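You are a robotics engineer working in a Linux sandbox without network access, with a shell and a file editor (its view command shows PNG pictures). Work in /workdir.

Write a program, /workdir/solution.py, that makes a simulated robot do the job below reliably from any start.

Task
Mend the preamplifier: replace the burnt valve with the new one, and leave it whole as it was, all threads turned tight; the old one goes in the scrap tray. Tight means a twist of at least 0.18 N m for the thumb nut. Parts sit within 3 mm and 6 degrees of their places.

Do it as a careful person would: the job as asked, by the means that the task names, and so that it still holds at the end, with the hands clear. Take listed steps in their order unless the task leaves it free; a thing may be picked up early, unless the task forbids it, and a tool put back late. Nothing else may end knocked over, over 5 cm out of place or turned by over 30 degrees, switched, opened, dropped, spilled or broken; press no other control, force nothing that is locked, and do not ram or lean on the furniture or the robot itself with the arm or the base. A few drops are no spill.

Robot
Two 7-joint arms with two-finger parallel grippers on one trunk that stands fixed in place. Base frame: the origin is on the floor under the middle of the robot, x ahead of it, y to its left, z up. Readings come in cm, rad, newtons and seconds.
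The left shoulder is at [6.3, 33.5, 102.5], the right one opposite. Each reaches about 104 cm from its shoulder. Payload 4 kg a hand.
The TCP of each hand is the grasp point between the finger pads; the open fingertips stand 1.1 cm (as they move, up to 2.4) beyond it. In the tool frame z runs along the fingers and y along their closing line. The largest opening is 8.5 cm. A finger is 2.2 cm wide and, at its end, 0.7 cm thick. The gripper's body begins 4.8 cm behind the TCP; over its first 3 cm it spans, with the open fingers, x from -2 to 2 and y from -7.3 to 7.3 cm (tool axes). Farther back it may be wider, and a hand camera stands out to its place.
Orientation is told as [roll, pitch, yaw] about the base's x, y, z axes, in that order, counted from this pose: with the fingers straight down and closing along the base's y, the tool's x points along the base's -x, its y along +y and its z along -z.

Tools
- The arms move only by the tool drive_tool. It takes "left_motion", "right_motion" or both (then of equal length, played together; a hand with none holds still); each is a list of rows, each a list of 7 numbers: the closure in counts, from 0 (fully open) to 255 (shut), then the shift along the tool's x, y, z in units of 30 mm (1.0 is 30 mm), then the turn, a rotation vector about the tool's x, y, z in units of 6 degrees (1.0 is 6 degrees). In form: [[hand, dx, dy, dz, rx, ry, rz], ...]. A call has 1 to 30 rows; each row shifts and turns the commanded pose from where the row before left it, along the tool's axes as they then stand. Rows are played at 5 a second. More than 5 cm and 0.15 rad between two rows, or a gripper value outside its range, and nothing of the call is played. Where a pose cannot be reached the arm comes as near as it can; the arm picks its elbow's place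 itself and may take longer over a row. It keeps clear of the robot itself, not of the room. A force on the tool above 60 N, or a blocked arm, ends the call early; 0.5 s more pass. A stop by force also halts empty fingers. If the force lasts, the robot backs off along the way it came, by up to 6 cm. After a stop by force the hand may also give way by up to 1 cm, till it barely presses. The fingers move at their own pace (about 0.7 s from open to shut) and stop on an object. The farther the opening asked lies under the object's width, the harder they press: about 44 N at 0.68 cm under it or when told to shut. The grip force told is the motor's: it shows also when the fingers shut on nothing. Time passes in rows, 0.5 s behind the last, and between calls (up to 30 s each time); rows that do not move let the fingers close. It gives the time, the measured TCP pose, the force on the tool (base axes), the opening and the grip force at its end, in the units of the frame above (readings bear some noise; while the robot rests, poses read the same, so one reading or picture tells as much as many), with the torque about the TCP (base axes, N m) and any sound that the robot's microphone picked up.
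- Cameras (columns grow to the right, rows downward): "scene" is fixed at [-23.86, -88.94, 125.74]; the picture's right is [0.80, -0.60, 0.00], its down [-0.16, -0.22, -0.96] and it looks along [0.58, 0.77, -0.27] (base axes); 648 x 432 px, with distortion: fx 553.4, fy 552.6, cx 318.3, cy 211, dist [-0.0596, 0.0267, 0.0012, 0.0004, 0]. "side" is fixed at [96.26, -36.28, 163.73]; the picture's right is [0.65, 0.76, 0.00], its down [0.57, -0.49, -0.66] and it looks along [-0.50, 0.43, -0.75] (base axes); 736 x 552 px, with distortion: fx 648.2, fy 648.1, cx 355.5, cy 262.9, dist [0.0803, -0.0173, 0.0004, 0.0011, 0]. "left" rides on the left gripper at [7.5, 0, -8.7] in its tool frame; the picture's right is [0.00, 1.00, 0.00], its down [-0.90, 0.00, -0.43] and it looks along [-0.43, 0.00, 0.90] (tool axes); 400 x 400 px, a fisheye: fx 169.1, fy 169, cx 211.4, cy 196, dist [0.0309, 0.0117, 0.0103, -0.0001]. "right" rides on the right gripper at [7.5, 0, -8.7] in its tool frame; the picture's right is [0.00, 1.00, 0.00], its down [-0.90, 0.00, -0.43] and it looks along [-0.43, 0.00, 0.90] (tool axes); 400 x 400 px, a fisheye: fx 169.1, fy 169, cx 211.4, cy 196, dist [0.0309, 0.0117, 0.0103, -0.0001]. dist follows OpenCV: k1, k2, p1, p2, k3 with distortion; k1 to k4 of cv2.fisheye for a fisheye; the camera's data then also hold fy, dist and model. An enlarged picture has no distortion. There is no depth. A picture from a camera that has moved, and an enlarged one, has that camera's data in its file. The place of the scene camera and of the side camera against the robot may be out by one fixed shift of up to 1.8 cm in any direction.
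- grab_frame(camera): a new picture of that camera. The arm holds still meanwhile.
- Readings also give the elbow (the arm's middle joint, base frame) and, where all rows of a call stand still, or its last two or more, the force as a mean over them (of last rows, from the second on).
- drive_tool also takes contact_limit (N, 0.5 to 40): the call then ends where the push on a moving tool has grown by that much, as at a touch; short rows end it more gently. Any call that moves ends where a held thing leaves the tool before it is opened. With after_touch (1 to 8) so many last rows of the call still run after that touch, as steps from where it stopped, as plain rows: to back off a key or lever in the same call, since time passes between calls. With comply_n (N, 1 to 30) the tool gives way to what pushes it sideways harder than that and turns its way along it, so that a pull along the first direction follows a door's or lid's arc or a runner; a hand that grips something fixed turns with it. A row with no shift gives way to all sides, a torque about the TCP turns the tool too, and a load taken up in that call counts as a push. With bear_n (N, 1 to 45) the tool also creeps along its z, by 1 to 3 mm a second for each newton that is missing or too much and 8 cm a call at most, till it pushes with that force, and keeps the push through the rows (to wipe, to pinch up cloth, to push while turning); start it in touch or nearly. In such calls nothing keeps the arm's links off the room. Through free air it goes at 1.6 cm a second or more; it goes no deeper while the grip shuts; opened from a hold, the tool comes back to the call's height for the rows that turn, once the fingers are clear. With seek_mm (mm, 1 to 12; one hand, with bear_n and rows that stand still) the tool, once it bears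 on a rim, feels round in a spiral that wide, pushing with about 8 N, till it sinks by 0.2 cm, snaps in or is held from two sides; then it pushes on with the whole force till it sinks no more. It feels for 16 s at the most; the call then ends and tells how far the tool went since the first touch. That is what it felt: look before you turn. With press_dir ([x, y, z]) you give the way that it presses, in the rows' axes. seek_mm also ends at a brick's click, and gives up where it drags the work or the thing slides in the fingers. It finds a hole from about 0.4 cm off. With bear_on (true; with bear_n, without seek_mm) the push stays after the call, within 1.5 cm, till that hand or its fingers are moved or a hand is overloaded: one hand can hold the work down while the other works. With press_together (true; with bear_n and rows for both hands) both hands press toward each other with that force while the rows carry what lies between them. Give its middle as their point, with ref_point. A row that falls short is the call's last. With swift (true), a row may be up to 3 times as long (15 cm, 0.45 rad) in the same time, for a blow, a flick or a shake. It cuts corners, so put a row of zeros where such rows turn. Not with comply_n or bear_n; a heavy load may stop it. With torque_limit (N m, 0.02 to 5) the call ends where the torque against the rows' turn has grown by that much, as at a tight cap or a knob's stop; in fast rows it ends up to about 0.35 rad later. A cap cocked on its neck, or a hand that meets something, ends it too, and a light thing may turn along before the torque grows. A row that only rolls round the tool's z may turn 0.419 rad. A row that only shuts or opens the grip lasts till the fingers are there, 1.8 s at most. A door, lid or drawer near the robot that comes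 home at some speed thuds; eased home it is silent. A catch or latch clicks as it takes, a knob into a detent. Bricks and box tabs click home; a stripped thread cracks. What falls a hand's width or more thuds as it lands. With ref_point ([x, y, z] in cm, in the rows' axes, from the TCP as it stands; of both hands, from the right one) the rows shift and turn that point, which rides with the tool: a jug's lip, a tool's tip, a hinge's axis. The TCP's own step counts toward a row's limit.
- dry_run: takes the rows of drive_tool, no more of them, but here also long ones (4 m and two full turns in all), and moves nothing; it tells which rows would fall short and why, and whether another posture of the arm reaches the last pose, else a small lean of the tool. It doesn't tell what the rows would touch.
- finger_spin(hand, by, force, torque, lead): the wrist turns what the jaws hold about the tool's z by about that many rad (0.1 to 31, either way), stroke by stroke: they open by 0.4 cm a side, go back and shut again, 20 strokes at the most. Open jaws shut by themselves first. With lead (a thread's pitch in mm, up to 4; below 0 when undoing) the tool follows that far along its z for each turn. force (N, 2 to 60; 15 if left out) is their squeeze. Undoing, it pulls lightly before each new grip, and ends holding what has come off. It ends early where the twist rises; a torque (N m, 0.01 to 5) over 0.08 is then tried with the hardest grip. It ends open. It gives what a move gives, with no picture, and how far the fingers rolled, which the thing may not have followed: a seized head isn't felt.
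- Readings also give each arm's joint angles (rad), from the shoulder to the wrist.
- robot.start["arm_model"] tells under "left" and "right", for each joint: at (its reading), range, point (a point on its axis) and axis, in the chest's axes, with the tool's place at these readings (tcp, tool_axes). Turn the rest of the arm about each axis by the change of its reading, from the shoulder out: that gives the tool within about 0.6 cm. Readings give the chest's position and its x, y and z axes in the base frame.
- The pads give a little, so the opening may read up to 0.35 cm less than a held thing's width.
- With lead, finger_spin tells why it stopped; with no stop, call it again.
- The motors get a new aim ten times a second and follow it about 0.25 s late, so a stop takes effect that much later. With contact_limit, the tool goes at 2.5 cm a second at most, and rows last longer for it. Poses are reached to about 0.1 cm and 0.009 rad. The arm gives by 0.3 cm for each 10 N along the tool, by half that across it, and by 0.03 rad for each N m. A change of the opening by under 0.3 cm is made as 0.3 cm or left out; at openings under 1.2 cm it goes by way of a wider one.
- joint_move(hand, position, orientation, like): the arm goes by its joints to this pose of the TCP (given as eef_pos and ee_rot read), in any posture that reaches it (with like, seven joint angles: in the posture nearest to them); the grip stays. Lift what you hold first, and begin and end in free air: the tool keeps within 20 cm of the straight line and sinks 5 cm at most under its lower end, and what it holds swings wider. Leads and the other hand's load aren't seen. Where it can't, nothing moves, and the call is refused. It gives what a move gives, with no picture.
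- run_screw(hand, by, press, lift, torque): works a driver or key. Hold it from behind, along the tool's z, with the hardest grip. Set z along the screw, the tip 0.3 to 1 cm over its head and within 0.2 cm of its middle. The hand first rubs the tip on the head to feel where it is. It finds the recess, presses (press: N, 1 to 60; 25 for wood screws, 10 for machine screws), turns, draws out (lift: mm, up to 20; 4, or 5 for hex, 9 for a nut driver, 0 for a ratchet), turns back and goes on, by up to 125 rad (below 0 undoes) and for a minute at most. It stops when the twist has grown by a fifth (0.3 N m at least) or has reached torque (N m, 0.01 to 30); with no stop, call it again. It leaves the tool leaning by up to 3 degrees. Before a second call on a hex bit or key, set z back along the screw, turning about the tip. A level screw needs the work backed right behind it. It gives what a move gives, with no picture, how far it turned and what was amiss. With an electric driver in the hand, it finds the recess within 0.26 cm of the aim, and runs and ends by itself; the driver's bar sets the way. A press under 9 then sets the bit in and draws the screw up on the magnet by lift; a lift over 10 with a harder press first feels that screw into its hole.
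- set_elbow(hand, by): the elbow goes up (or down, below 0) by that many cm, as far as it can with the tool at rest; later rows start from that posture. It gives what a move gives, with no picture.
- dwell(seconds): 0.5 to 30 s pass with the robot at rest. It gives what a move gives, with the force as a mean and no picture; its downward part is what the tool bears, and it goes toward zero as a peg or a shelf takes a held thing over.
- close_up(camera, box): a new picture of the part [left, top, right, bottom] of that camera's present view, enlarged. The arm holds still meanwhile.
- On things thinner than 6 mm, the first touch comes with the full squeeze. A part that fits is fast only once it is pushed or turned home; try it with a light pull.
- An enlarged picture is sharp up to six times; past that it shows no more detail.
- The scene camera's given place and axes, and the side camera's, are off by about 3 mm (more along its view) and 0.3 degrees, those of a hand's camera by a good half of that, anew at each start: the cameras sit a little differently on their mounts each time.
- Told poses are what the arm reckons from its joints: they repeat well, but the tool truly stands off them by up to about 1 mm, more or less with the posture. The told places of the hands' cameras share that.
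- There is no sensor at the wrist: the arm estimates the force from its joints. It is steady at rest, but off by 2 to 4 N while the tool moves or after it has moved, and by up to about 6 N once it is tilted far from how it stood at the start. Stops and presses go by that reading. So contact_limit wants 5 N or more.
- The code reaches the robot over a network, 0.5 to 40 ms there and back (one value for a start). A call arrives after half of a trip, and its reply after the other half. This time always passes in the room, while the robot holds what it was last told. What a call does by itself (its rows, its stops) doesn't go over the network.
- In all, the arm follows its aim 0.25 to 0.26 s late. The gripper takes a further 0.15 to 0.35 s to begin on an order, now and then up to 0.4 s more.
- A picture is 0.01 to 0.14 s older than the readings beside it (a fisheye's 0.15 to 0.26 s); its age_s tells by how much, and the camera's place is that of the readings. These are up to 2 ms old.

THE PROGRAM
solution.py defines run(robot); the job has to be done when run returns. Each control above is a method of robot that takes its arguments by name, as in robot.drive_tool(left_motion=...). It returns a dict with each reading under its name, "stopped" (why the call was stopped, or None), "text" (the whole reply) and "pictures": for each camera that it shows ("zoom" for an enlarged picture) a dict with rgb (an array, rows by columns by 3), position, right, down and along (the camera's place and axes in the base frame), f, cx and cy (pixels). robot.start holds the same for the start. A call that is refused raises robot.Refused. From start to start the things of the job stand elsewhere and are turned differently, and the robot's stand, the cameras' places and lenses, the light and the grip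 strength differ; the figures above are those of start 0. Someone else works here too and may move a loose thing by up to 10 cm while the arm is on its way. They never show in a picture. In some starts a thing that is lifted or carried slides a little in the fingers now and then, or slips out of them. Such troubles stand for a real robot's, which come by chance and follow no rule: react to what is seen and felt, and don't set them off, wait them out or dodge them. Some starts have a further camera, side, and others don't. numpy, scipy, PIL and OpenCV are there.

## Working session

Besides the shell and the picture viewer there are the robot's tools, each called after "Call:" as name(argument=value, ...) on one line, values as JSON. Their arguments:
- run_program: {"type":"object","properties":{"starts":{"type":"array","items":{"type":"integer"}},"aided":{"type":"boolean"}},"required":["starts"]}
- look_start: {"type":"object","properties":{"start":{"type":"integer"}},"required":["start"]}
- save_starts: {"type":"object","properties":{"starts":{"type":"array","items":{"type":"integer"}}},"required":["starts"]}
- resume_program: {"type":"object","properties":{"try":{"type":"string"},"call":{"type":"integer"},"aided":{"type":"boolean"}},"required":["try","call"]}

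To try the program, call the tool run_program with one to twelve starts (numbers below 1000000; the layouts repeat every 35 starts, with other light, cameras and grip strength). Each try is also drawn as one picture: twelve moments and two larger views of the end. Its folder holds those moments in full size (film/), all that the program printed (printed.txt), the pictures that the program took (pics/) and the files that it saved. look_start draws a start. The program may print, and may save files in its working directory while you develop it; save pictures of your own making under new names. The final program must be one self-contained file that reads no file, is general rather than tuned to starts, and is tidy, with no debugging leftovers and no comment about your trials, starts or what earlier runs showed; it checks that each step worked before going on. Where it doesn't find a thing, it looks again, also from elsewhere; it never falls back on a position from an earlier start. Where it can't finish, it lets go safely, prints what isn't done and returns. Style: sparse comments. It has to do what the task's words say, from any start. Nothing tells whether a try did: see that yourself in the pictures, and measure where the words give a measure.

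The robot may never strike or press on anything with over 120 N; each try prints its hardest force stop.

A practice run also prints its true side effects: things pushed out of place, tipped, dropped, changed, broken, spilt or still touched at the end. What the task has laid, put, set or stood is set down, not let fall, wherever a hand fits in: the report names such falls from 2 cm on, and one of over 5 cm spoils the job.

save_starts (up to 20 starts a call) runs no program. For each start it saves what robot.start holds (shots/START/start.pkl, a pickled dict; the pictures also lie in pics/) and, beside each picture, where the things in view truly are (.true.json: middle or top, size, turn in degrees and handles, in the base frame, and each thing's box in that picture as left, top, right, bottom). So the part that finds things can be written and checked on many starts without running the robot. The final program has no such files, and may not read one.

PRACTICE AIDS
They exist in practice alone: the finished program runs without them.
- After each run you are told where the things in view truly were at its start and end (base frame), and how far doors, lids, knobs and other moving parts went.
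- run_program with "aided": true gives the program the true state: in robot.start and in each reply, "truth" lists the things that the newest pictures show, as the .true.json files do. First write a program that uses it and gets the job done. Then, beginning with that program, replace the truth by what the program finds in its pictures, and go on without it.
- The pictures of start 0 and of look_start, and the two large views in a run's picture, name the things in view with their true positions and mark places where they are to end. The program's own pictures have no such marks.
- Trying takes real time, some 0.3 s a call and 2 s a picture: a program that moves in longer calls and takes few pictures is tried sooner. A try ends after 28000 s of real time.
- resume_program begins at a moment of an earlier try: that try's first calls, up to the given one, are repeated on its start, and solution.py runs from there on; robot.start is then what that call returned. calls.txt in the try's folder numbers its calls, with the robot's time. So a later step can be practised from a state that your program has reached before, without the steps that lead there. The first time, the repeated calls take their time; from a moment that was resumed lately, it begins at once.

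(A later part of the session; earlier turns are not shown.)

```bash
cd /workdir && cat src/60_job.py
```

```text
class Job(Bench):
    latitude = 0.0  # how far short of the mat a load may be let go; it grows while a step keeps failing

    def nut_grips(self, nut, T):
        """Grips on the head of a nut at T, however it lies, with the fingertips down to the ground."""
        axis, head = T[:3, 2], apply(T, (0, 0, -0.55))
        height = head[2] - apply(T, nut.corners)[:, 2].min()
        heading = yaw_of(self.amp) if abs(axis[2]) > 0.9 else np.arctan2(axis[1], axis[0])
        ways = [(0, height), (0, 0.4), (0.4, 0.6), (-0.4, 0.6), (0.7, 0.15), (-0.7, 0.15), (0.87, 0.15)]
        for angle, (lean, depth) in itertools.product(HEADINGS, ways[:1] if nut.seated else ways):
            aside = lean and max(1.1 * abs(np.sin(lean)) + depth * np.cos(lean) + 0.12 - height, 0) / np.sin(lean)
            tool = hand(0, lean) @ shift(aside, 0, depth - finger_length(2.5))
            frame = pose(head) @ yawed(heading + angle)
            doubt = abs(lean) or 0.3 * (depth < height)
            if axis[2] > 0.9:
                yield frame @ shift(z=0.55), shift(z=-0.55) @ tool, 15 * doubt
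            elif axis[2] > -0.9:
                yield T, inv(T) @ frame @ tool, doubt + 15 * (abs(np.sin(angle)) > 0.1)
            else:
                for flip in (pitched(np.pi), pitched(np.pi) @ yawed(np.pi)):
                    yield frame @ flip @ shift(z=0.55), inv(flip @ shift(z=0.55)) @ tool, doubt

    def can_be_raised(self, nut, T, obstacles):
        """Whether a hand can take a nut that lies at T, leaning the way that is needed to turn it further up."""
        return any(self.cost(arm, nut, start, grip, obstacles) < np.inf
                   for start, grip, extra in self.nut_grips(nut, T) for arm in self.arms
                   if arm.calibrated and extra < 2 and np.arccos(-grip[2, 2]) < 0.78 * np.arccos(T[2, 2]))

    def grips(self, part):
        """Ways to hold a part: its pose, the tool's pose in its frame, and a cost."""
        if part in self.nuts:
            yield from self.nut_grips(part, part.pose)
        elif part is self.bar:
            top = shift(0, 0.9, -0.4) @ rolled(-np.pi / 2) if part.lying else np.eye(4)
            offsets = 0, 3, -3, 6.5, -6.5, 8.5, -8.5
            rolls = (0, 0.1, -0.1) + (0.3, -0.3, 0.45, -0.45) * (not part.flat)
            for x, roll, lean, angle in itertools.product(offsets, rolls, LEANS, (0, np.pi)):
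                rise = part.rise + 1.1 * abs(np.sin(lean)) - 2.3 * (1 - np.cos(lean))
                grip = top @ rolled(roll) @ shift(x, 0, rise) @ hand(angle, lean)
                yield part.pose, grip, 15 * abs(lean) + 30 * abs(roll) + 2 * abs(x)
        elif part.lying:
            for angle, lean in itertools.product((0, np.pi), (0, 0.4, -0.4, 0.7, -0.7, 0.85, -0.85)):
                tool = pose(apply(part.pose, (0, 0, -2.6)) + 1.1 * UP) @ hand(yaw_of(part.pose) + angle, lean)
                yield part.pose, inv(part.pose) @ tool, abs(lean)
        elif part.round:
            for lean, angle in itertools.product(LEANS, HEADINGS):
                start = pose(part.pose[:3, 3]) @ yawed(yaw_of(self.amp) + angle)
                yield start, shift(z=part.rise) @ hand(0, lean), 15 * abs(lean)
        else:
            for lean, angle in itertools.product(LEANS, (0, np.pi)):
                yield part.pose, shift(z=part.rise) @ hand(angle, lean), 15 * abs(lean)

    def cost(self, arm, part, T, grip, obstacles):
        tool = T @ grip
        strain = arm.strain(tool)
        if strain == np.inf:
            return strain
        lift = 0.3 * part.thin * (1 + part.cramped) + self.latitude * (arm.load is part)
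        points = apply(lifted(tool, lift), hand_points(part.opening))
        hand_height, part_height = ((p[:, 2] - self.floor(p)).min() for p in (points, apply(T, part.corners)))
        room = self.clearance(points, obstacles)
        if room < 0.1 or hand_height < min(part_height, 0):
            return np.inf
        above = min(arm.strain(self.raised(tool, part, grip)), 30 + arm.strain(lifted(tool, 3.0)))
        return strain + above + 3 * max(1.2 - room, 0)

    def best_place(self, arm, part, start, grip, places):
        obstacles = self.obstacles(part)
        best = np.inf, None
        for T, cost in sorted(places(start), key=lambda place: place[1]):
            if cost < best[0]:
                best = min(best, (cost + self.cost(arm, part, T, grip, obstacles), T), key=lambda option: option[0])
        return best

    def best_grip(self, part, places, obstacles):
        options, best = [], (np.inf,)
        for start, grip, extra in self.grips(part):
            extra += 12 * sum(all(np.less(gap(start @ grip, T), (2, 0.45))) for T in part.failed_grips)
            options += [(extra + (arm is not self.arm) + self.cost(arm, part, start, grip, obstacles), arm, start, grip)
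                        for arm in self.arms if arm.calibrated]
        for cost, arm, start, grip in sorted(options, key=lambda option: option[0]):
            if cost < best[0]:
                cost += self.best_place(arm, part, start, inv(part.clamped(inv(grip))), places)[0]
                best = min(best, (cost, arm, start, grip), key=lambda option: option[0])
        return best[1:]

    def plan(self, part, places):
        """The arm and the grip that serve best both where the part is and where it is to go.

        If there is no room, the fingers open less, and at last they may feel their way in behind the board."""
        for part.cramped, behind in ((False, 0), *((True, behind) for behind in (0, 0.5, 1, 1.5, 2, 3, 7, 20))):
            if best := self.best_grip(part, places, self.obstacles(part, behind)):
                return best
        self.missing = part
        raise Trouble(f'no hand can get at the {part.name}')

    def parking(self, part):
        """Free places on the mat. A thin part that cannot be righted at one go is laid down there part of the way."""
        obstacles, found = self.obstacles(part), []
        tilts = part.tilts if part.thin and part.lying else (0,)
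        for rank, spot in enumerate(part.spots):
            T = self.board @ shift(*spot)
            if self.clearance(plane(T, *(np.linspace(-s / 2, s / 2, 15) for s in part.size[:2])), obstacles) > 0.5:
                for angle, tilt in itertools.product(HEADINGS if part.round else (0,), tilts):
                    place = part.resting(T[:3, 3], yaw_of(T) + angle, tilt)
                    dead_end = part.round and tilt > 0 and not self.can_be_raised(part, place, obstacles)
                    found.append((place, 2 * rank + 30 * tilt * part.round + 20 * dead_end))
        return lambda start: found

    def homing(self, part):
        def places(start):
            home = self.amp @ part.home
            if part in self.nuts:
                return [(home @ yawed(angle), 0) for angle in HEADINGS]
            if part.round:
                return [(pose(home[:3, 3]) @ yawed(yaw_of(start) + angle), 6 * (angle > 0)) for angle in HEADINGS]
            return [(home, 0)]
        return places

    def scrapping(self, start):
        """Poses of a valve that lies on the tray's floor, or leans far over with its pins on it."""
        floor = self.tray.pose @ shift(z=-2.6)
        feet = (3.9, 1.5, np.pi / 2), (3.3, 0.6, 0.87), (3.3, 0.55, 0.75), (3.3, 0.45, 0.6), (3.3, 0.35, 0.45)
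        return [(floor @ yawed(angle) @ shift(x, 0, z) @ pitched(-lean) @ shift(z=7.8),
                 20 * max(0.87 - lean, 0) + 2 * abs(np.sin(angle)))
                for x, z, lean in feet for angle in np.add.outer((0, np.pi), (0, 0.3, -0.3, 0.6, -0.6)).flat]

    def reach_for(self, part, places, lift=0.0):
        """Put open fingers round a part, looking at it on the way and feeling for the ground beside a thin one."""
        for _ in range(5):
            arm, part.pose, grip = self.plan(part, places)
            if self.locate(arm, part, grip):
                T = lifted(part.pose @ grip, lift)
                arm.go(at_height(T, arm.pose))
                part.failed_grips += [T] * (not part.seated)
                if part.thin and not part.seated:
                    arm.ease(lifted(T, 0.7))
                    if arm.feel(lifted(T, -0.5)):
                        arm.press(9)
                        T = lifted(at_height(T, arm.pose), finger_length(part.girth) - finger_length(part.opening))
                    arm.go(T)
                else:
                    arm.ease(T)
                arm.settle(T)
                return arm
        raise Trouble(f'the {part.name} is not where it was')

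    @staticmethod
    def grasp(arm, part):
        """Shut the fingers; on a wide part in two goes, so that a miss does not shove it away."""
        for width in (part.girth - 0.8, 0) if part.girth > 3 else (0,):
            arm.jaws(width)
            if not (1.0 if part.round and part.lying else part.girth - 0.45) < arm.width < part.girth + 0.3:
                raise Trouble(f'the fingers missed the {part.name}')
        part.in_hand = part.clamped(inv(arm.pose) @ part.pose)
        arm.load, part.seated, part.failed_grips = part, False, []

    def take(self, part, places):
        if not (self.arm and self.arm.load):
            self.grasp(self.reach_for(part, places), part)
            self.arm.go(lifted(self.arm.pose, 3.0), step=0.4)
        self.rise()

    def bring(self, part, places):
        """Carry the load over the best of its places, and give that place."""
        arm = self.arm
        cost, goal = self.best_place(arm, part, arm.pose @ part.in_hand, inv(part.in_hand), places)
        if cost == np.inf:
            raise Trouble(f'there is no place for the {part.name}')
        self.travel(arm, self.over(goal @ inv(part.in_hand)))
        self.sight_load()
        return goal

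    def height_over(self, goal):
        return (self.arm.pose @ self.arm.load.in_hand - goal)[2, 3]

    def hover(self, goal, height):
        """Hold the load exactly that high over its goal."""
        arm = self.arm
        self.travel(arm, lifted(goal @ inv(arm.load.in_hand), height))
        self.sight_load()
        T = lifted(goal @ inv(arm.load.in_hand), height)
        arm.go(T)
        arm.settle(T)

    def touch_down(self, goal, leeway):
        """Lower the load till it bears; tells whether it came within `leeway` of its goal."""
        for _ in range(2):
            self.arm.feel(lifted(self.arm.pose, -0.7 - self.height_over(goal)))
            if self.height_over(goal) > leeway:
                self.sight_load()
            if self.height_over(goal) <= leeway:
                return True
        return False

    def let_go(self):
        arm, part = self.arm, self.arm.load
        part.pose, arm.load = arm.pose @ part.in_hand, None
        arm.jaws(part.opening)

    def set_down(self, part, places):
        goal, turned_over = self.bring(part, places), part.lying
        self.hover(goal, 1.5)
        if not self.touch_down(goal, 0.5 + self.latitude):
            part.spots = part.spots[1:] + part.spots[:1]
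            raise Trouble(f'something lies under the {part.name}')
        self.let_go()
        part.pose = goal
        if part is self.bar and part.lying:
            self.arm.jaws(6.5)
        self.rise()
        if turned_over or self.sight(part) is None:
            self.hunt(part)

    def insert(self, part, goal, entry, leeway):
        """Lower the load into its place from `entry` above it, and feel for the hole if it meets a rim."""
        for _ in range(2):
            self.hover(goal, entry)
            if self.touch_down(goal, leeway):
                return
            self.arm.press(8, seek_mm=4)
            if self.touch_down(goal, leeway):
                return
            self.arm.go(lifted(self.arm.pose, entry - self.height_over(goal)))
        raise Trouble(f'the {part.name} does not go into its place')

    def look_past_load(self, goal, aside):
        """Look at the amplifier with the load held beside its place, or else on the other side of it."""
        for way in (1, -1.3):
            self.camera_over(self.arm, goal @ inv(self.arm.load.in_hand), goal[:3, 3] + way * aside)
            if self.sight_amplifier():
                return
        raise Trouble('the amplifier is not in sight')

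    def sits_well(self, part):
        part.seated, part.pose = True, self.amp @ part.home
        arm, part.pose, grip = self.plan(part, self.homing(part))
        found = self.locate(arm, part, grip)
        x, y, z = (part.pose - self.amp @ part.home)[:3, 3]
        return found and max(np.hypot(x, y), z) < 0.35

    def undone(self, nut):
        """How far a nut has come up its thread."""
        return nut.pose[2, 3] - self.amp[2, 3] - NUT_TOP

    def spin(self, nut, way, **options):
        """One bout of strokes on a nut that is on its stud; gives why it stopped and how far the fingers rolled."""
        if way > 0:
            arm = self.reach_for(nut, self.homing(nut), 0.4)
        else:
            arm = self.reach_for(nut, self.parking(nut), max(0.4 - self.undone(nut), 0))
        if not nut.seated:
            raise Trouble(f'the {nut.name} is off its stud')
        reply = arm.call('finger_spin', hand=arm.side, by=31 * way, lead=way * 10 * PITCH, **options)
        height, angle = self.undone(nut), reply.get('fingers rolled', 0)
        nut.pose = lifted(nut.pose, np.clip(height - PITCH * angle / (2 * np.pi), 0, THREAD) - height)
        return reply['stopped'] or '', angle

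    def unscrew(self, nut):
        """Undo a nut till a light pull takes it off. Once it is loose, a rising twist hints at the thread's end."""
        stopped = ''
        for _ in range(10):
            loose = self.undone(nut) > 0.05 and not stopped
            stopped, _ = self.spin(nut, -1, force=25, **({'torque': 0.07} if loose else {}))
            if stopped or self.undone(nut) > THREAD - 0.1:
                on_stud, nut.pose = nut.pose, lifted(nut.pose, 0.45 * ('come off' in stopped))
                self.grasp(self.arm, nut)
                if not self.arm.feel(lifted(self.arm.pose, 1.2), 0.1, 8.0):
                    return
                self.arm.load, nut.seated, nut.pose = None, True, on_stud
            self.arm.jaws(nut.opening)
        raise Trouble(f'the {nut.name} does not come off')

    def put_aside(self, part):
        if part in self.nuts and part.seated:
            self.unscrew(part)
        for _ in range(6):
            self.take(part, self.parking(part))
            self.set_down(part, self.parking(part))
            if not part.lying:
                return
        raise Trouble(f'the {part.name} does not stand upright')

    def scrap_valve(self):
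        valve = self.burnt
        if valve.seated or self.arm.load or not self.tray_is_filled():
            self.take(valve, self.scrapping)
            arm = self.arm
            self.sight_tray(arm.pose)
            goal, tray = self.bring(valve, self.scrapping), self.tray.pose
            self.hover(goal, 3.5)
            if self.sight(self.tray, need=0.35) is None or gap(tray, self.tray.pose)[0] > 0.6:
                raise Trouble('the tray is not where it was')
            if not self.touch_down(goal, 0.8):
                raise Trouble('the burnt valve does not reach the floor of the tray')
            self.let_go()
            arm.go(arm.pose @ shift(z=-4), step=1.0)
            valve.pose = self.tray.pose @ shift(3.9, 0, -1.1) @ pitched(np.pi / 2)
            if not self.tray_is_filled():
                raise Trouble('the burnt valve is not in the tray')

    def plug_valve(self):
        valve, places = self.new, self.homing(self.new)
        self.take(valve, places)
        arm = self.arm
        goal = self.bring(valve, places)
        self.look_past_load(goal, 1.5 * goal[:3, 0])
        socket = self.sight_target(socket_outline, self.amp @ valve.home @ shift(z=SOCKET_TOP - VALVE_TOP))
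        goal = pose(socket[:3, 3] + UP * (VALVE_TOP - SOCKET_TOP), goal[:3, :3])
        self.insert(valve, goal, 2.0, 0.75)
        if 'snap' not in str(arm.press(28).get('heard')) and not arm.feel(lifted(arm.pose, 1.5), limit=8.0):
            raise Trouble('the new valve is not fast in its socket')
        self.let_go()
        if not self.sits_well(valve):
            raise Trouble('the new valve does not sit in its socket')

    def refit(self, part):
        if part.lying or self.arm.load:
            self.put_aside(part)
        places = self.homing(part)
        self.take(part, places)
        self.look_past_load(self.amp @ part.home, (7 if part is self.bar else -9) * self.amp[:3, 1])
        left, right = (self.sight_target(stud_outline, self.stud(nut))[:3, 3] for nut in self.nuts)
        self.place_amplifier(shift(*(left + right)[:2] / 2, self.amp[2, 3]) @ yawed(np.arctan2(*(right - left)[1::-1])))
        self.insert(part, self.bring(part, places), STUD_TOP - part.home[2, 3] + 1.4, 0.4)
        self.let_go()
        if not self.sits_well(part):
            raise Trouble(f'the {part.name} does not sit in its place')

    def start_nut(self, nut):
        if nut.lying or self.arm.load:
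            self.put_aside(nut)
        places = self.homing(nut)
        self.take(nut, places)
        goal = self.bring(nut, places)
        self.look_past_load(goal, 1.5 * goal[:3, 0])
        stud = self.sight_target(stud_outline, self.stud(nut))
        goal = pose(stud[:3, 3] + UP * (NUT_TOP + THREAD - STUD_TOP), goal[:3, :3])
        self.insert(nut, goal, 1.6, 0.4)
        self.let_go()
        nut.seated, nut.pose = True, goal

    def fasten(self, nut):
        """Screw a nut down till bout after bout ends at the torque, and it is seen to sit on the cage."""
        if not nut.seated:
            self.start_nut(nut)
        stops = 0
        for _ in range(12):
            stopped, angle = self.spin(nut, 1, force=20, torque=TIGHT)
            stops = stops + 1 if 'twist' in stopped or 'too hard' in stopped else 0
            self.arm.jaws(nut.opening)
            if stops >= (2 if angle < 1 else 3) and self.sits_well(nut):
                return
        self.unscrew(nut)
        raise Trouble(f'the {nut.name} does not screw down')

    def recover(self):
        """Take stock after a trouble: open empty fingers, rise, and find a load that fell."""
        arm = self.arm
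        if not arm:
            return
        arm.call('dwell', seconds=1.0)
        if arm.lost_load:
            part = self.missing = arm.load
            self.let_go()
            spot, home = self.grounded(part.pose[:3, 3], self.obstacles(part)), self.amp @ part.home
            part.seated = part.round and np.hypot(*(spot - home[:3, 3])[:2]) < 1.5
            part.pose = home if part.seated else part.resting(spot, yaw_of(part.pose))
        elif not arm.load:
            arm.jaws(min(max(arm.width + 1, 4.6), FULL_OPENING))
        self.rise()
        if self.missing and not (self.missing is self.burnt and self.tray_is_filled()):
            self.hunt(self.missing)
            if gap(self.missing.pose, self.tray.pose)[0] < 11:
                self.sight_tray(self.arm.pose)
        self.missing = None

    def persist(self, step, *arguments):
        for attempt in range(10):
            self.latitude = min(0.25 * attempt, 1.0)
            try:
                if attempt:
                    self.recover()
                step(*arguments)
                return True
            except Trouble as trouble:
                print(f'Trouble: {trouble}.')
        return False

    def stand_down(self):
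        """Put down what is still held, on the mat, and take the hands away."""
        self.missing = None
        if self.arm and self.arm.load:
            arm, part = self.arm, self.arm.load
            start = arm.pose @ part.in_hand
            spot = self.board @ shift(*(part.spots[0] if part.spots else (17.5, 6.4)), part.size[2])
            self.travel(arm, self.over(pose(spot[:3, 3], start[:3, :3]) @ inv(part.in_hand)))
            self.touch_down(spot, 0.5)
            self.let_go()
        self.retire()

    def steps(self):
        yield 'find the amplifier', self.survey
        for part in (*self.nuts, self.cage, self.bar):
            yield f'take off the {part.name}', self.put_aside, part
        yield 'find the burnt valve', self.find_burnt_valve
        yield 'put the burnt valve in the tray', self.scrap_valve
        yield 'plug in the new valve', self.plug_valve
        for part in (self.bar, self.cage):
            yield f'put back the {part.name}', self.refit, part
        for nut in self.nuts:
            yield f'screw on the {nut.name}', self.fasten, nut


def run(robot):
    job = Job(robot)
    steps = list(job.steps())
    while steps and job.persist(*steps[0][1:]):
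        print(f'Done: {steps.pop(0)[0]}.')
    if steps:
        print('Not done:', '; '.join(step[0] for step in steps))
    if not job.persist(job.stand_down):
        print('Not done: take the hands away.')
```

```bash
cd /workdir && cat src/50_bench.py
```

```text
class Part:
    """A loose part. `rise` is the TCP's height over its top in the grip, `home` its place in the amplifier,
    `spots` are places for it on the mat, and `tilts` the angles at which it can come to rest."""
    tipped = staticmethod(pitched)

    def __init__(self, name, outline, size, rise=0.0, home=None, spots=(), tilts=(0,)):
        self.name, self.outline, self.size, self.rise = name, outline, size, rise
        self.home, self.spots, self.tilts = home, spots, tilts
        self.round, self.thin = size[0] == size[1], size[2] < 2
        self.corners = block((-size[0] / 2, size[0] / 2), (-size[1] / 2, size[1] / 2), (-size[2], 0))
        self.seated, self.pose, self.in_hand = home is not None, None, None
        self.cramped, self.failed_grips = False, []

    @property
    def lying(self):
        return self.pose[2, 2] < 0.9

    @property
    def girth(self):
        return self.size[1]

    @property
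    def opening(self):
        return min(self.girth + (0.9 if self.cramped else 1.8 if self.girth < 5 else 3), FULL_OPENING)

    def resting(self, point, heading, tilt=0.0):
        T = yawed(heading) @ self.tipped(tilt)
        corners = apply(T, self.corners)
        return pose(point - (*corners.mean(0)[:2], corners[:, 2].min())) @ T

    def clamped(self, in_hand):
        """How the part sits in the hand once the pads have squared and centred it."""
        if not self.round:
            face = in_hand[:3, abs(in_hand[1, :3]).argmax()]
            in_hand = pose(R=turn(np.cross(face, (0, np.sign(face[1]), 0)))) @ in_hand
        return shift(y=-apply(in_hand, (0, 0, -self.size[2] / 2))[1]) @ in_hand

    def sightings(self, view, T, reach, spin, count=4):
        """Where a picture shows the part near T and at T's height: poses, shares and lines of sight."""
        frame = level(T)
        outline, span = moved(self.outline, inv(frame) @ T), np.array([reach, reach, 0, 0, 0, spin])
        for found, share in matches(view, outline, frame, span, span + (0, 0, 0.4, 0, 0, 0), count):
            ray = (found[:3, 3] - view.eye) / (found[2, 3] - view.eye[2])
            yield shift(*ray * (T - found)[2, 3]) @ found @ inv(frame) @ T, share, ray


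class Nut(Part):
    def __init__(self, side, x, spots):
        super().__init__(f'{side} nut', nut_outline, (2.6, 2.6, 1.6), 0.7, shift(x, 0, NUT_TOP), spots,
                         (0, 0.75, np.pi / 2, np.pi))
        self.corners = np.vstack([block((-r, r), (-r, r), [z]) for r, z in ((1.25, 0), (1.25, -1.1), (0.68, -1.6))])

    @staticmethod
    def freed(view, T, reach):
        """A fit that may also tilt the nut."""
        slack = np.array([0.5, 0.5, 0.8, 0.2, 0.2, 0.2])
        found, share = refine([view], moved(nut_outline, pose(R=T[:3, :3])), pose(T[:3, 3]), slack, reach, np.zeros(6))
        return found @ pose(R=T[:3, :3]), share

    def pose_at(self, view, spot):
        """How a nut lies at a spot, if there is one: at one of its tilts, or else caught on something."""
        def support(fit):
            return fit[1] * np.sqrt(len(nut_outline(apply(inv(fit[0]), view.eye))))

        def summit(T):
            return 0.8 * (T[2, 2] - 1) * UP

        def brassy(T):
            rgb, _ = view.colours(plane(pose(apply(T, -0.55 * UP)), *[np.linspace(-0.8, 0.8, 15)] * 2))
            return np.percentile((rgb[..., 1] + 20) / (rgb[..., 2] + 20), 75) > 1.28

        fits = [next(self.sightings(view, self.resting(spot, 0, tilt), 2.0, np.pi * (0 < tilt < np.pi), 8))[:2]
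                for tilt in self.tilts]
        T, share = max(fits, key=support)
        if share > 0.82:
            return T
        attitudes = [yawed(heading) @ pitched(tilt) for tilt in np.linspace(0, np.pi, 8)
                     for heading in np.linspace(0, 2 * np.pi, int(1 + 12 * np.sin(tilt)), endpoint=False)]
        for T, _ in strongest(fits, 2):
            fits += [self.freed(view, pose(apply(T, summit(T))) @ R @ pose(-summit(R)), 12.0) for R in attitudes]
        fits = [self.freed(view, T, 6.0) for T, _ in strongest(fits, 12)]
        return max((fit for fit in fits if fit[1] > 0.8 and brassy(fit[0])), key=support, default=[None])[0]


class Bar(Part):
    """The clamp bar counts as lying when it stands on its long edge. Let go at one of its tilts, it falls flat."""
    tipped = staticmethod(rolled)

    def __init__(self):
        super().__init__('clamp bar', bar_outline, (19, 3.4, 0.8), 1.35, shift(z=BAR_TOP),
                         ((-24, 5.8), (-24, 7.6), (-24, 9.2), (-24, -5)), (np.pi / 2 - 0.4, np.pi / 2 + 0.4))

    @property
    def lying(self):
        return self.pose[2, 1] > abs(self.pose[2, 2])

    @property
    def flat(self):
        return abs(self.pose[2, 1]) < 0.15

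    @property
    def girth(self):
        return self.size[2 if self.lying else 1]

    def fit(self, views, guesses):
        """The bar's pose in several pictures, and its share, from guesses at its axis.

        Lying flat or on edge is likelier than any other roll."""
        def best(axis, rolls, shifts, loose):
            slack = np.array([2, 1, 1, loose, 0.1, 0.1])
            return max((refine(views, bar_outline, axis @ rolled(roll) @ shift(x, 0, 0.4), slack, 6.0, np.zeros(6))
                        for roll in np.radians(rolls) for x in shifts), key=lambda fit: fit[1])

        found = []
        rough = [best(axis, (0, 45, 90, 135), shifts, 0.3) for axis, shifts in guesses]
        for T, _ in strongest(rough, 5):
            x, y, z = T[:3, 0]
            axis = pose(apply(T, -0.4 * UP)) @ yawed(np.arctan2(y, x)) @ pitched(-np.arcsin(z))
            for rolls, loose, doubt in (((0, 90), 0.01, 0), (range(20, 180, 20), 0.15, 0.02)):
                T, share = best(axis, rolls, [0], loose)
                if not doubt or abs(T[2, 1]) > 0.15:
                    found.append((self.likeliest(T), share - doubt))
        return strongest(found, 1)[0]

    def likeliest(self, T):
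        """Of the four poses that look like T, the one that faces up and runs the way the bar did."""
        flips = np.eye(4), rolled(np.pi), pitched(np.pi), yawed(np.pi)
        alike = [T @ shift(z=-0.4) @ flip @ shift(z=0.4) for flip in flips]
        return max(alike, key=lambda T: T[2, 1] + T[2, 2] + T[:3, 0] @ self.pose[:3, 0])


class Bench:
    """What stands where, and the looking that keeps this up to date."""

    def __init__(self, robot):
        readings = dict(robot.start)
        self.arms = [Arm(robot, readings, side) for side in ('left', 'right')]
        self.arm = self.amp = self.board = self.burnt = self.missing = None
        self.turns, self.searched = itertools.cycle((-1.0, 1.0, 0.0)), []
        left, right = ((-19.5, 1.2), (-28.5, 1.2)), ((17, -4.5), (25, 7.5), (31, 7.5))
        self.nuts = [Nut('left', -STUD_X, left + right), Nut('right', STUD_X, right + left)]
        self.cage = Part('cage', cage_outline, (21, 5.6, 8.95), -1.6, shift(z=CAGE_TOP), ((-24, -4.8), (-24, 7)))
        self.bar = Bar()
        *self.valves, self.new = [Part('valve', valve_outline, (2.8, 2.8, 7.8), -1.6, home, tilts=(0, np.pi / 2))
                                  for home in [shift(x, 0, VALVE_TOP) for x in SOCKET_X] + [None]]
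        self.new.name = 'new valve'
        self.tray = Part('tray', tray_outline, (11.5, 8.5, 3.0))
        self.parts = [*self.nuts, self.cage, self.bar, *self.valves, self.new, self.tray]

    def place_amplifier(self, T):
        self.amp = T
        for part in self.parts:
            if part.seated:
                part.pose = T @ part.home

    def stud(self, nut):
        return self.amp @ shift(nut.home[0, 3], 0, STUD_TOP)

    def amplifier_outline(self):
        boxes = [((-10.3, 5, 4), (-2.2, 9.4, 9.2)), ((1.6, 5.5, 4), (4.4, 8.3, 9)), ((6.1, 5.5, 4), (8.9, 8.3, 9)),
                 ((-8.8, -1.5, 4), (8.8, 1.5, VALVE_TOP))]
        pieces = [moved(nut_outline, nut.home) if nut.seated else moved(stud_outline, inv(self.amp) @ self.stud(nut))
                  for nut in self.nuts]
        covers = [part for part in (self.cage, self.bar) if part.seated][:1]
        boxes += [apply(cover.home, cover.corners)[[0, -1]] + ((-0.2,), (0.2,)) for cover in covers]
        pieces += [moved(part.outline, part.home) for part in covers or (*self.valves, self.new) if part.seated]
        return joined(behind(chassis_outline, boxes), *pieces)

    def obstacles(self, but, behind=0):
        """Upright boxes, each as the pose of its top and its half sizes; beside the board, room is left for others."""
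        boxes = [(self.amp @ shift(x, y, z), half) for x, y, z, *half in (
            (0, 2.5, DECK_TOP, 12, 7.5), (5.25, -5.6, 3, 3.2, 0.7), (-6.25, 7.2, 9.3, 4.1, 2.2),
            (5.25, 6.9, 9, 3.7, 1.5), (-STUD_X, 0, STUD_TOP, 0.6, 0.6), (STUD_X, 0, STUD_TOP, 0.6, 0.6))]
        boxes += [(self.board @ shift(x, y, z), half) for x, y, z, *half in (
            (17.5, 6.4, 1.4, 2, 2), (0, 33.5 + behind, 7, 80, 20), (-59, 12, 30, 20, 20))]
        boxes += [(self.tray.pose @ shift(s * x, s * y), half)
                  for x, y, *half in ((5.6, 0, 0.15, 4.25), (0, 4.1, 5.75, 0.15)) for s in (-1, 1)]
        for part in self.parts:
            if part not in (but, self.tray):
                corners = apply(inv(level(part.pose)) @ part.pose, part.corners)
                low, high = corners.min(0), corners.max(0)
                boxes.append((level(part.pose) @ shift(*(low + high)[:2] / 2, high[2]), (high - low)[:2] / 2))
        return np.array([inv(T) for T, _ in boxes]), np.array([(*half, 0) for _, half in boxes])

    @staticmethod
    def beyond(points, obstacles):
        """How far each point lies outside each box, along the box's axes."""
        frames, halves = obstacles
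        local = points.reshape(-1, 3) @ frames[:, :3, :3].transpose(0, 2, 1) + frames[:, None, :3, 3]
        local[..., :2] = abs(local[..., :2])
        return local - halves[:, None]

    def clearance(self, points, obstacles):
        return self.beyond(points, obstacles).max(2).min()

    def floor(self, points):
        """Height of the board, or of the table beside it, under the points."""
        outside = abs(apply(inv(self.board @ shift(y=BOARD_Y)), points)[..., :2]) > (34, 10)
        return self.amp[2, 3] - 0.9 * outside.any(-1)

    def grounded(self, points, obstacles):
        """The points, moved up or down onto whatever is there."""
        beyond = self.beyond(points * (1, 1, 0), obstacles)
        tops = np.where(beyond[..., :2].max(2) < 0, -beyond[..., 2], self.floor(points).ravel()).max(0)
        return points * (1, 1, 0) + tops.reshape(*points.shape[:-1], 1) * UP

    def raised(self, T, part=None, grip=None):
        """T, lifted till the hand and its load pass over everything on the board."""
        points = hand_points(3.0)
        part = part or (self.arm and self.arm.load)
        if part:
            points = np.vstack([points, apply(part.in_hand if grip is None else inv(grip), part.corners)])
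        tops = [apply(cover.pose, cover.corners)[:, 2].max() for cover in (self.cage, self.bar) if cover is not part]
        return lifted(T, max(0, max(self.amp[2, 3] + NUT_TOP, *tops) + 1.6 - apply(T, points)[:, 2].min()))

    def over(self, T):
        """The raised pose, drawn in if the arm does not reach it."""
        return self.arm.within_reach(self.raised(T), FULL_REACH)

    def rise(self):
        self.arm.go(self.over(self.arm.pose))

    def overhead(self, T):
        return self.arm.within_reach(lifted(T, self.amp[2, 3] + 37 - T[2, 3]))

    @staticmethod
    def rest_pose(arm):
        place = arm.shoulder + (44, 6 * np.sign(arm.shoulder[1]), 13)
        return pose(place) @ hand(-np.sign(arm.shoulder[1]))

    def retire(self):
        if self.arm:
            self.rise()
            self.arm.go(self.overhead(self.arm.pose), leeway=4)
            self.arm.swing(self.rest_pose(self.arm))
            self.arm = None

    def travel(self, arm, T):
        """Take a hand to T by way of the free air over the board."""
        if arm is not self.arm:
            self.retire()
            self.arm = arm
            arm.go(self.overhead(T), leeway=4)
        if np.hypot(*(T - arm.pose)[:2, 3]) > 1.5 or gap(T, arm.pose)[1] > 0.12:
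            self.rise()
            arm.go(self.over(T))
        (arm.go if self.raised(T)[2, 3] < T[2, 3] + 0.5 else arm.ease)(T)

    def nearest_arm(self, point):
        return min(self.arms, key=lambda arm: (not arm.calibrated, np.linalg.norm(point - arm.shoulder)))

    @staticmethod
    def viewpoint(arm, point, height, turned=0.0, lean=0.0):
        return arm.within_reach(pose(point + UP * height) @ hand(arm.outward(point) + turned, lean))

    def camera_over(self, arm, T, point):
        """Take a hand, turned like T, to where its camera is over a point, but not past the board's left end."""
        T = self.raised(T)
        T = shift(*(point - (T @ arm.mount)[:3, 3])[:2]) @ T
        T = shift(*self.amp[:3, 0] * max(0, -30 - (inv(self.amp) @ T)[0, 3])) @ T
        self.travel(arm, arm.within_reach(T, 72))

    def find_amplifier(self):
        """Find the board in whole pictures, then the amplifier from near by."""
        views = [arm.look() for arm in self.arms] + [self.arms[0].look('scene')]
        for arm in self.arms:
            arm.swing(self.rest_pose(arm))
        self.arm = None
        for guess in board_guesses(views):
            self.place_amplifier(guess)
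            arm = self.nearest_arm(guess[:3, 3])
            self.travel(arm, self.viewpoint(arm, guess[:3, 3], 29, np.sign(-arm.shoulder[1])))
            if self.fit_amplifier((3, 3, 2, 0, 0, 0.1)):
                return
        raise Trouble('the amplifier was not found')

    def fit_amplifier(self, span):
        outline = self.amplifier_outline()
        T, share = matches(self.arm.close_up(outline, self.amp, span[0]), outline, self.amp, span)[0]
        if share > 0.55:
            self.place_amplifier(T)
        return share > 0.55

    def sight_amplifier(self):
        return self.fit_amplifier((1, 1, 0.01, 0, 0, 0.03)) or self.fit_amplifier((11, 11, 0.01, 0, 0, 0.5))

    def calibrate(self, arm):
        """Work out how the hand's camera sits on its mount, from the nuts as seen from several sides."""
        seen = []
        for turned, lean, height in ((-2.1, 0, 22), (-0.7, 0.35, 22), (0, 0, 27), (0.7, -0.35, 22), (2.1, 0, 22)):
            self.travel(arm, self.viewpoint(arm, self.amp[:3, 3], height, turned, lean))
            for k, nut in enumerate(self.nuts):
                view = arm.close_up(nut_outline, nut.pose)
                T, share, _ = next(nut.sightings(view, nut.pose, 0.9, 0))
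                if share > 0.5:
                    seen.append((view.picture, k, view.project(T[:3, 3])))

        def misses(x):
            places = x[6:].reshape(2, 3)
            angles = [(View(picture, x[:6]).project(places[k]) - pixel) / picture['f'] for picture, k, pixel in seen]
            way = places[1] - places[0]
            return np.r_[np.ravel(angles) / 0.0015, x[:3] / 0.15, x[3:6] / 0.0025,
                         (np.linalg.norm(way) - 2 * STUD_X) / 0.02, way[2] / 0.02]

        guess = np.concatenate([np.zeros(6)] + [nut.pose[:3, 3] for nut in self.nuts])
        fit = least_squares(misses, guess, loss='soft_l1', x_scale='jac')
        left, right = fit.x[6:].reshape(2, 3)
        if len(seen) < 6 or np.median(abs(fit.fun)) > 1.5:
            raise Trouble('the nuts were not seen well')
        arm.error, arm.calibrated = fit.x[:6], True
        self.place_amplifier(pose((left + right) / 2 - NUT_TOP * UP) @ yawed(np.arctan2(*(right - left)[1::-1])))

    def survey(self):
        if not (self.arm and self.fit_amplifier((3, 3, 2, 0, 0, 0.1))):
            self.find_amplifier()
        middle = self.amp[:3, 3]
        for arm in sorted(self.arms, key=lambda arm: arm is not self.arm):
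            if not arm.calibrated and np.hypot(*(middle - arm.shoulder)[:2]) < 84:
                self.calibrate(arm)
        self.board = self.amp
        self.new.pose, self.tray.pose = self.board @ shift(17.5, 6.4, 7.9), self.board @ shift(27.2, -1.6, 3.0)

    def sight(self, part, reach=1.0, need=0.55):
        """Look for a part near its last place; gives the line of sight if it is there."""
        view = self.arm.close_up(part.outline, part.pose, reach + 0.3)
        spin = 0 if part.round and abs(part.pose[2, 2]) > 0.9 else reach / (2 if part.thin and part.round else 10)
        T, share, ray = next(part.sightings(view, part.pose, reach, spin))
        if share > need:
            part.pose = T
            return ray
        return None

    def locate(self, arm, part, grip):
        """Look at a part from straight above and on the hand's way to it; tells whether it is near its last place."""
        before, sights = part.pose, []
        tool = before @ grip
        self.camera_over(arm, tool if tool[2, 2] < -0.9 else self.viewpoint(arm, before[:3, 3], 5), before[:3, 3])
        arm.jaws(part.opening)
        while (ray := self.sight(part)) is not None:
            if gap(before, part.pose)[0] > 0.9:
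                return False
            sights.append((part.pose[:3, 3], ray))
            if len(sights) == 2:
                (first, steep), (second, slant) = sights
                climb = (first - second) @ (slant - steep) / (np.sum((slant - steep) ** 2) + 0.01)
                part.pose = shift(*climb * slant[:2], climb * (abs(climb) > 0.2)) @ part.pose
                return abs(climb) < 0.7
            self.travel(arm, lifted(part.pose @ grip, max(3.4 - part.rise, 2.5)))
        self.hunt(part)
        return False

    def spots_near(self, nut, middle):
        """Places round a point where something of a nut's size stands out, the likeliest first."""
        x = apply(inv(self.board), middle)[0]
        points = plane(self.board, x + np.arange(-20, 20, 0.25), np.arange(-16, 16, 0.25))
        points = self.grounded(points, self.obstacles(nut))
        rgb, visible = self.arm.look().colours(points + UP)
        score = spottiness(rgb, 9) * visible / (1 + (np.linalg.norm((points - middle)[..., :2], axis=2) / 10) ** 2)
        for other in {*self.nuts, self.new} - {nut}:
            score *= np.linalg.norm((points - other.pose[:3, 3])[..., :2], axis=2) > 2
        peaks = (score == maximum_filter(score, 15)) & (score > 0.05)
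        return points[peaks][np.argsort(-score[peaks])]

    def nut_sightings(self, nut, middle):
        """Poses of a nut near a point, from close looks at whatever stands out there."""
        fresh = [spot for spot in self.spots_near(nut, middle)
                 if all(np.hypot(*(spot - old)[:2]) > 1.5 for old in self.searched)]
        for spot in fresh[:3]:
            self.searched.append(spot)
            self.camera_over(self.arm, self.viewpoint(self.arm, spot, 5), spot)
            T = nut.pose_at(self.arm.close_up(nut_outline, nut.resting(spot, 0), 2.0), spot)
            if T is not None:
                yield T

    def views_round(self, middle):
        """Pictures of a point from three sides."""
        for angle in yaw_of(self.arm.pose) + np.radians((0, 120, 240)):
            T = self.viewpoint(self.arm, middle * (1, 1, 0), self.amp[2, 3] + 25)
            self.camera_over(self.arm, T, middle + 11 * yawed(angle)[:3, 0])
            yield self.arm.look()

    def cage_sightings(self, cage, middle):
        """Poses of the cage near a point, at whatever height and slant it has come to rest."""
        views, guesses = list(self.views_round(middle)), []
        for view, height in itertools.product(views, (0, 3, 6, 9, BAR_TOP)):
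            T = cage.resting(middle * (1, 1, 0) + (self.amp[2, 3] + height) * UP, yaw_of(self.board))
            guesses += cage.sightings(view, T, 13, np.pi / 2)
        slack = np.array([2, 2, 2, 0.3, 0.2, 0.1])
        fits = [refine(views, cage_outline, T @ pitched(tilt), slack, 8.0, np.zeros(6))
                for T, _, _ in strongest(guesses, 30) for tilt in (0, 0.25, -0.25, 0.5, -0.5)]
        fits = [refine(views, cage_outline, T, slack, 5.0, np.zeros(6)) for T, _ in strongest(fits, 5)]
        return [T @ yawed(np.pi * (T[:3, 0] @ self.amp[:3, 0] < 0)) for T, share in strongest(fits, 1) if share > 0.6]

    def bar_sightings(self, bar, middle):
        """Poses of the bar near a point, however it lies."""
        arm, views = self.arm, list(self.views_round(middle))
        xs = apply(inv(self.board), middle)[0] + np.arange(-20, 20, 0.6)
        points = np.vstack([plane(self.board, xs, np.arange(-14, 26, 0.6), z) for z in np.arange(-0.6, 16, 0.6)])
        guesses = [(axis, (-3, -1.5, 0, 1.5, 3)) for axis in orange_lines(views, points, bar.size[0])]
        for view, tilt in itertools.product(views, (0, np.pi / 2)):
            T = bar.resting(middle * (1, 1, 0) + self.amp[2, 3] * UP, yaw_of(self.board), tilt)
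            guesses += [(level(T @ shift(z=-0.4)), [0]) for T, _, _ in bar.sightings(view, T, 13, np.pi / 2, 6)]
        T, share = bar.fit(views, guesses)
        if share > 0.6:
            aside = 6 * T[2, 1] * np.sign(T[:2, 2] @ (arm.shoulder - T[:3, 3])[:2])
            self.camera_over(arm, self.viewpoint(arm, T[:3, 3], 12), T[:3, 3] + aside * T[:3, 2])
            T, share, _ = next(bar.sightings(arm.close_up(bar_outline, T), T, 1.0, 0.1))
            if share > 0.78:
                yield T

    def wide_sightings(self, part, middle):
        """Poses at which a valve's or the tray's outline fits round a point, the best first."""
        view = self.arm.close_up(part.outline, shift(*middle[:2], self.amp[2, 3] + part.size[2]), 13)
        on_deck, found = part.round and np.hypot(*(middle - self.amp[:3, 3])[:2]) < 18, []
        for height, tilt in itertools.product((0, DECK_TOP)[:1 + on_deck], part.tilts):
            T = part.resting(middle * (1, 1, 0) + UP * (self.amp[2, 3] + height), yaw_of(part.pose), tilt)
            for spin in (np.pi * (tilt > 0),) if part.round else (0.2, np.pi / 2):
                found += part.sightings(view, T, 13, spin, 8)
        return [T for T, share, _ in strongest(found, 8) if share > 0.5]

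    def hunt(self, part):
        """Search for a part round its last place, from several sides, and then all along the board."""
        if part.seated:
            self.camera_over(self.arm, self.viewpoint(self.arm, self.amp[:3, 3], 20), self.amp[:3, 3])
            if self.sight_amplifier() and part.round and self.sight(part) is not None:
                return
        last, self.searched = part.pose, []
        finders = {self.cage: self.cage_sightings, self.bar: self.bar_sightings}
        finder = self.nut_sightings if part in self.nuts else finders.get(part, self.wide_sightings)
        spots = [last[:3, 3]] * 2 + [apply(self.board, (x, -2, 0)) for x in (-28, -14, 0, 14, 28, 44)]
        for spot, turned in zip(spots, self.turns):
            arm = self.arm if self.arm.load else self.nearest_arm(spot)
            self.camera_over(arm, self.viewpoint(arm, spot * (1, 1, 0), self.amp[2, 3] + 20, turned), spot)
            for T in finder(part, spot):
                part.pose = T
                taken = part.round and self.clearance(apply(T, part.corners.mean(0)), self.obstacles(part)) < -0.4
                if not taken and self.sight(part, need=0.78 if part is self.cage else 0.65) is not None:
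                    part.seated = False
                    return
            part.pose = last
        raise Trouble(f'the {part.name} was not found')

    def sight_load(self):
        """Measure how the load sits in the fingers. Sideways it is taken to have stayed, unless it has clearly slid."""
        arm, part = self.arm, self.arm.load
        view = arm.close_up(moved(part.outline, part.in_hand), arm.pose, 0.8, of_load=True)
        for _ in range(6):
            for sideways in (0.5, 0.08):
                span, slack = (1, 0.15, 1, 0, 0.2, 0), (sideways, 0.12, 0.4, 0.004, 0.08, 0.004)
                T, share = matches(view, moved(part.outline, part.in_hand), arm.pose, span, slack)[0]
                if abs((inv(arm.pose) @ T)[0, 3]) > 0.25:
                    break
            if share < 0.45:
                return
            part.in_hand = inv(arm.pose) @ T @ part.in_hand
            if gap(T, arm.pose)[0] < 0.25:
                return

    def sight_target(self, outline, T):
        """The exact place of a stud or a socket."""
        view = self.arm.close_up(outline, T, 0.5)
        found, share = matches(view, outline, T, (0.2, 0.2, 0, 0, 0, 0), (0.15, 0.15, 0.01, 0, 0, 0))[0]
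        return found if share > 0.5 else T

    def find_burnt_valve(self):
        """The burnt valve's top is milky; a sound one's is a mirror and full of contrast."""
        arm = self.nearest_arm(self.amp[:3, 3])
        for turned in (1.0, -1.0, 0.0):
            self.travel(arm, self.viewpoint(arm, self.amp[:3, 3], 21, turned * np.sign(-arm.shoulder[1])))
            if not self.sight_amplifier():
                continue
            view = arm.close_up(lambda eye: rectangle(12, 3, VALVE_TOP), self.amp)
            contrasts = []
            for valve in self.valves:
                disc = plane(valve.pose, *[np.linspace(-0.7, 0.7, 25)] * 2, -1.2)
                low, high = np.percentile(view.colours(disc)[0].sum(-1) + 10, (15, 85))
                contrasts.append(np.log(high / low))
            first, second, _ = np.argsort(contrasts)
            if contrasts[first] < 0.65 * contrasts[second]:
                self.burnt = self.valves[first]
                self.burnt.name, self.burnt.outline, self.new.home = 'burnt valve', burnt_outline, self.burnt.home
                return
        raise Trouble('no valve looks burnt')

    def sight_tray(self, T):
        self.camera_over(self.arm, T, self.tray.pose[:3, 3])
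        if self.sight(self.tray, 2.0) is None:
            self.hunt(self.tray)

    def tray_is_filled(self):
        self.sight_tray(self.viewpoint(self.arm, self.tray.pose[:3, 3], 15))
        view = self.arm.close_up(tray_outline, self.tray.pose)
        rgb, visible = view.colours(plane(self.tray.pose, np.linspace(-4.5, 4.5, 40), np.linspace(-3, 3, 30), -1.5))
        return redness(rgb)[visible].mean() < 0.85
```

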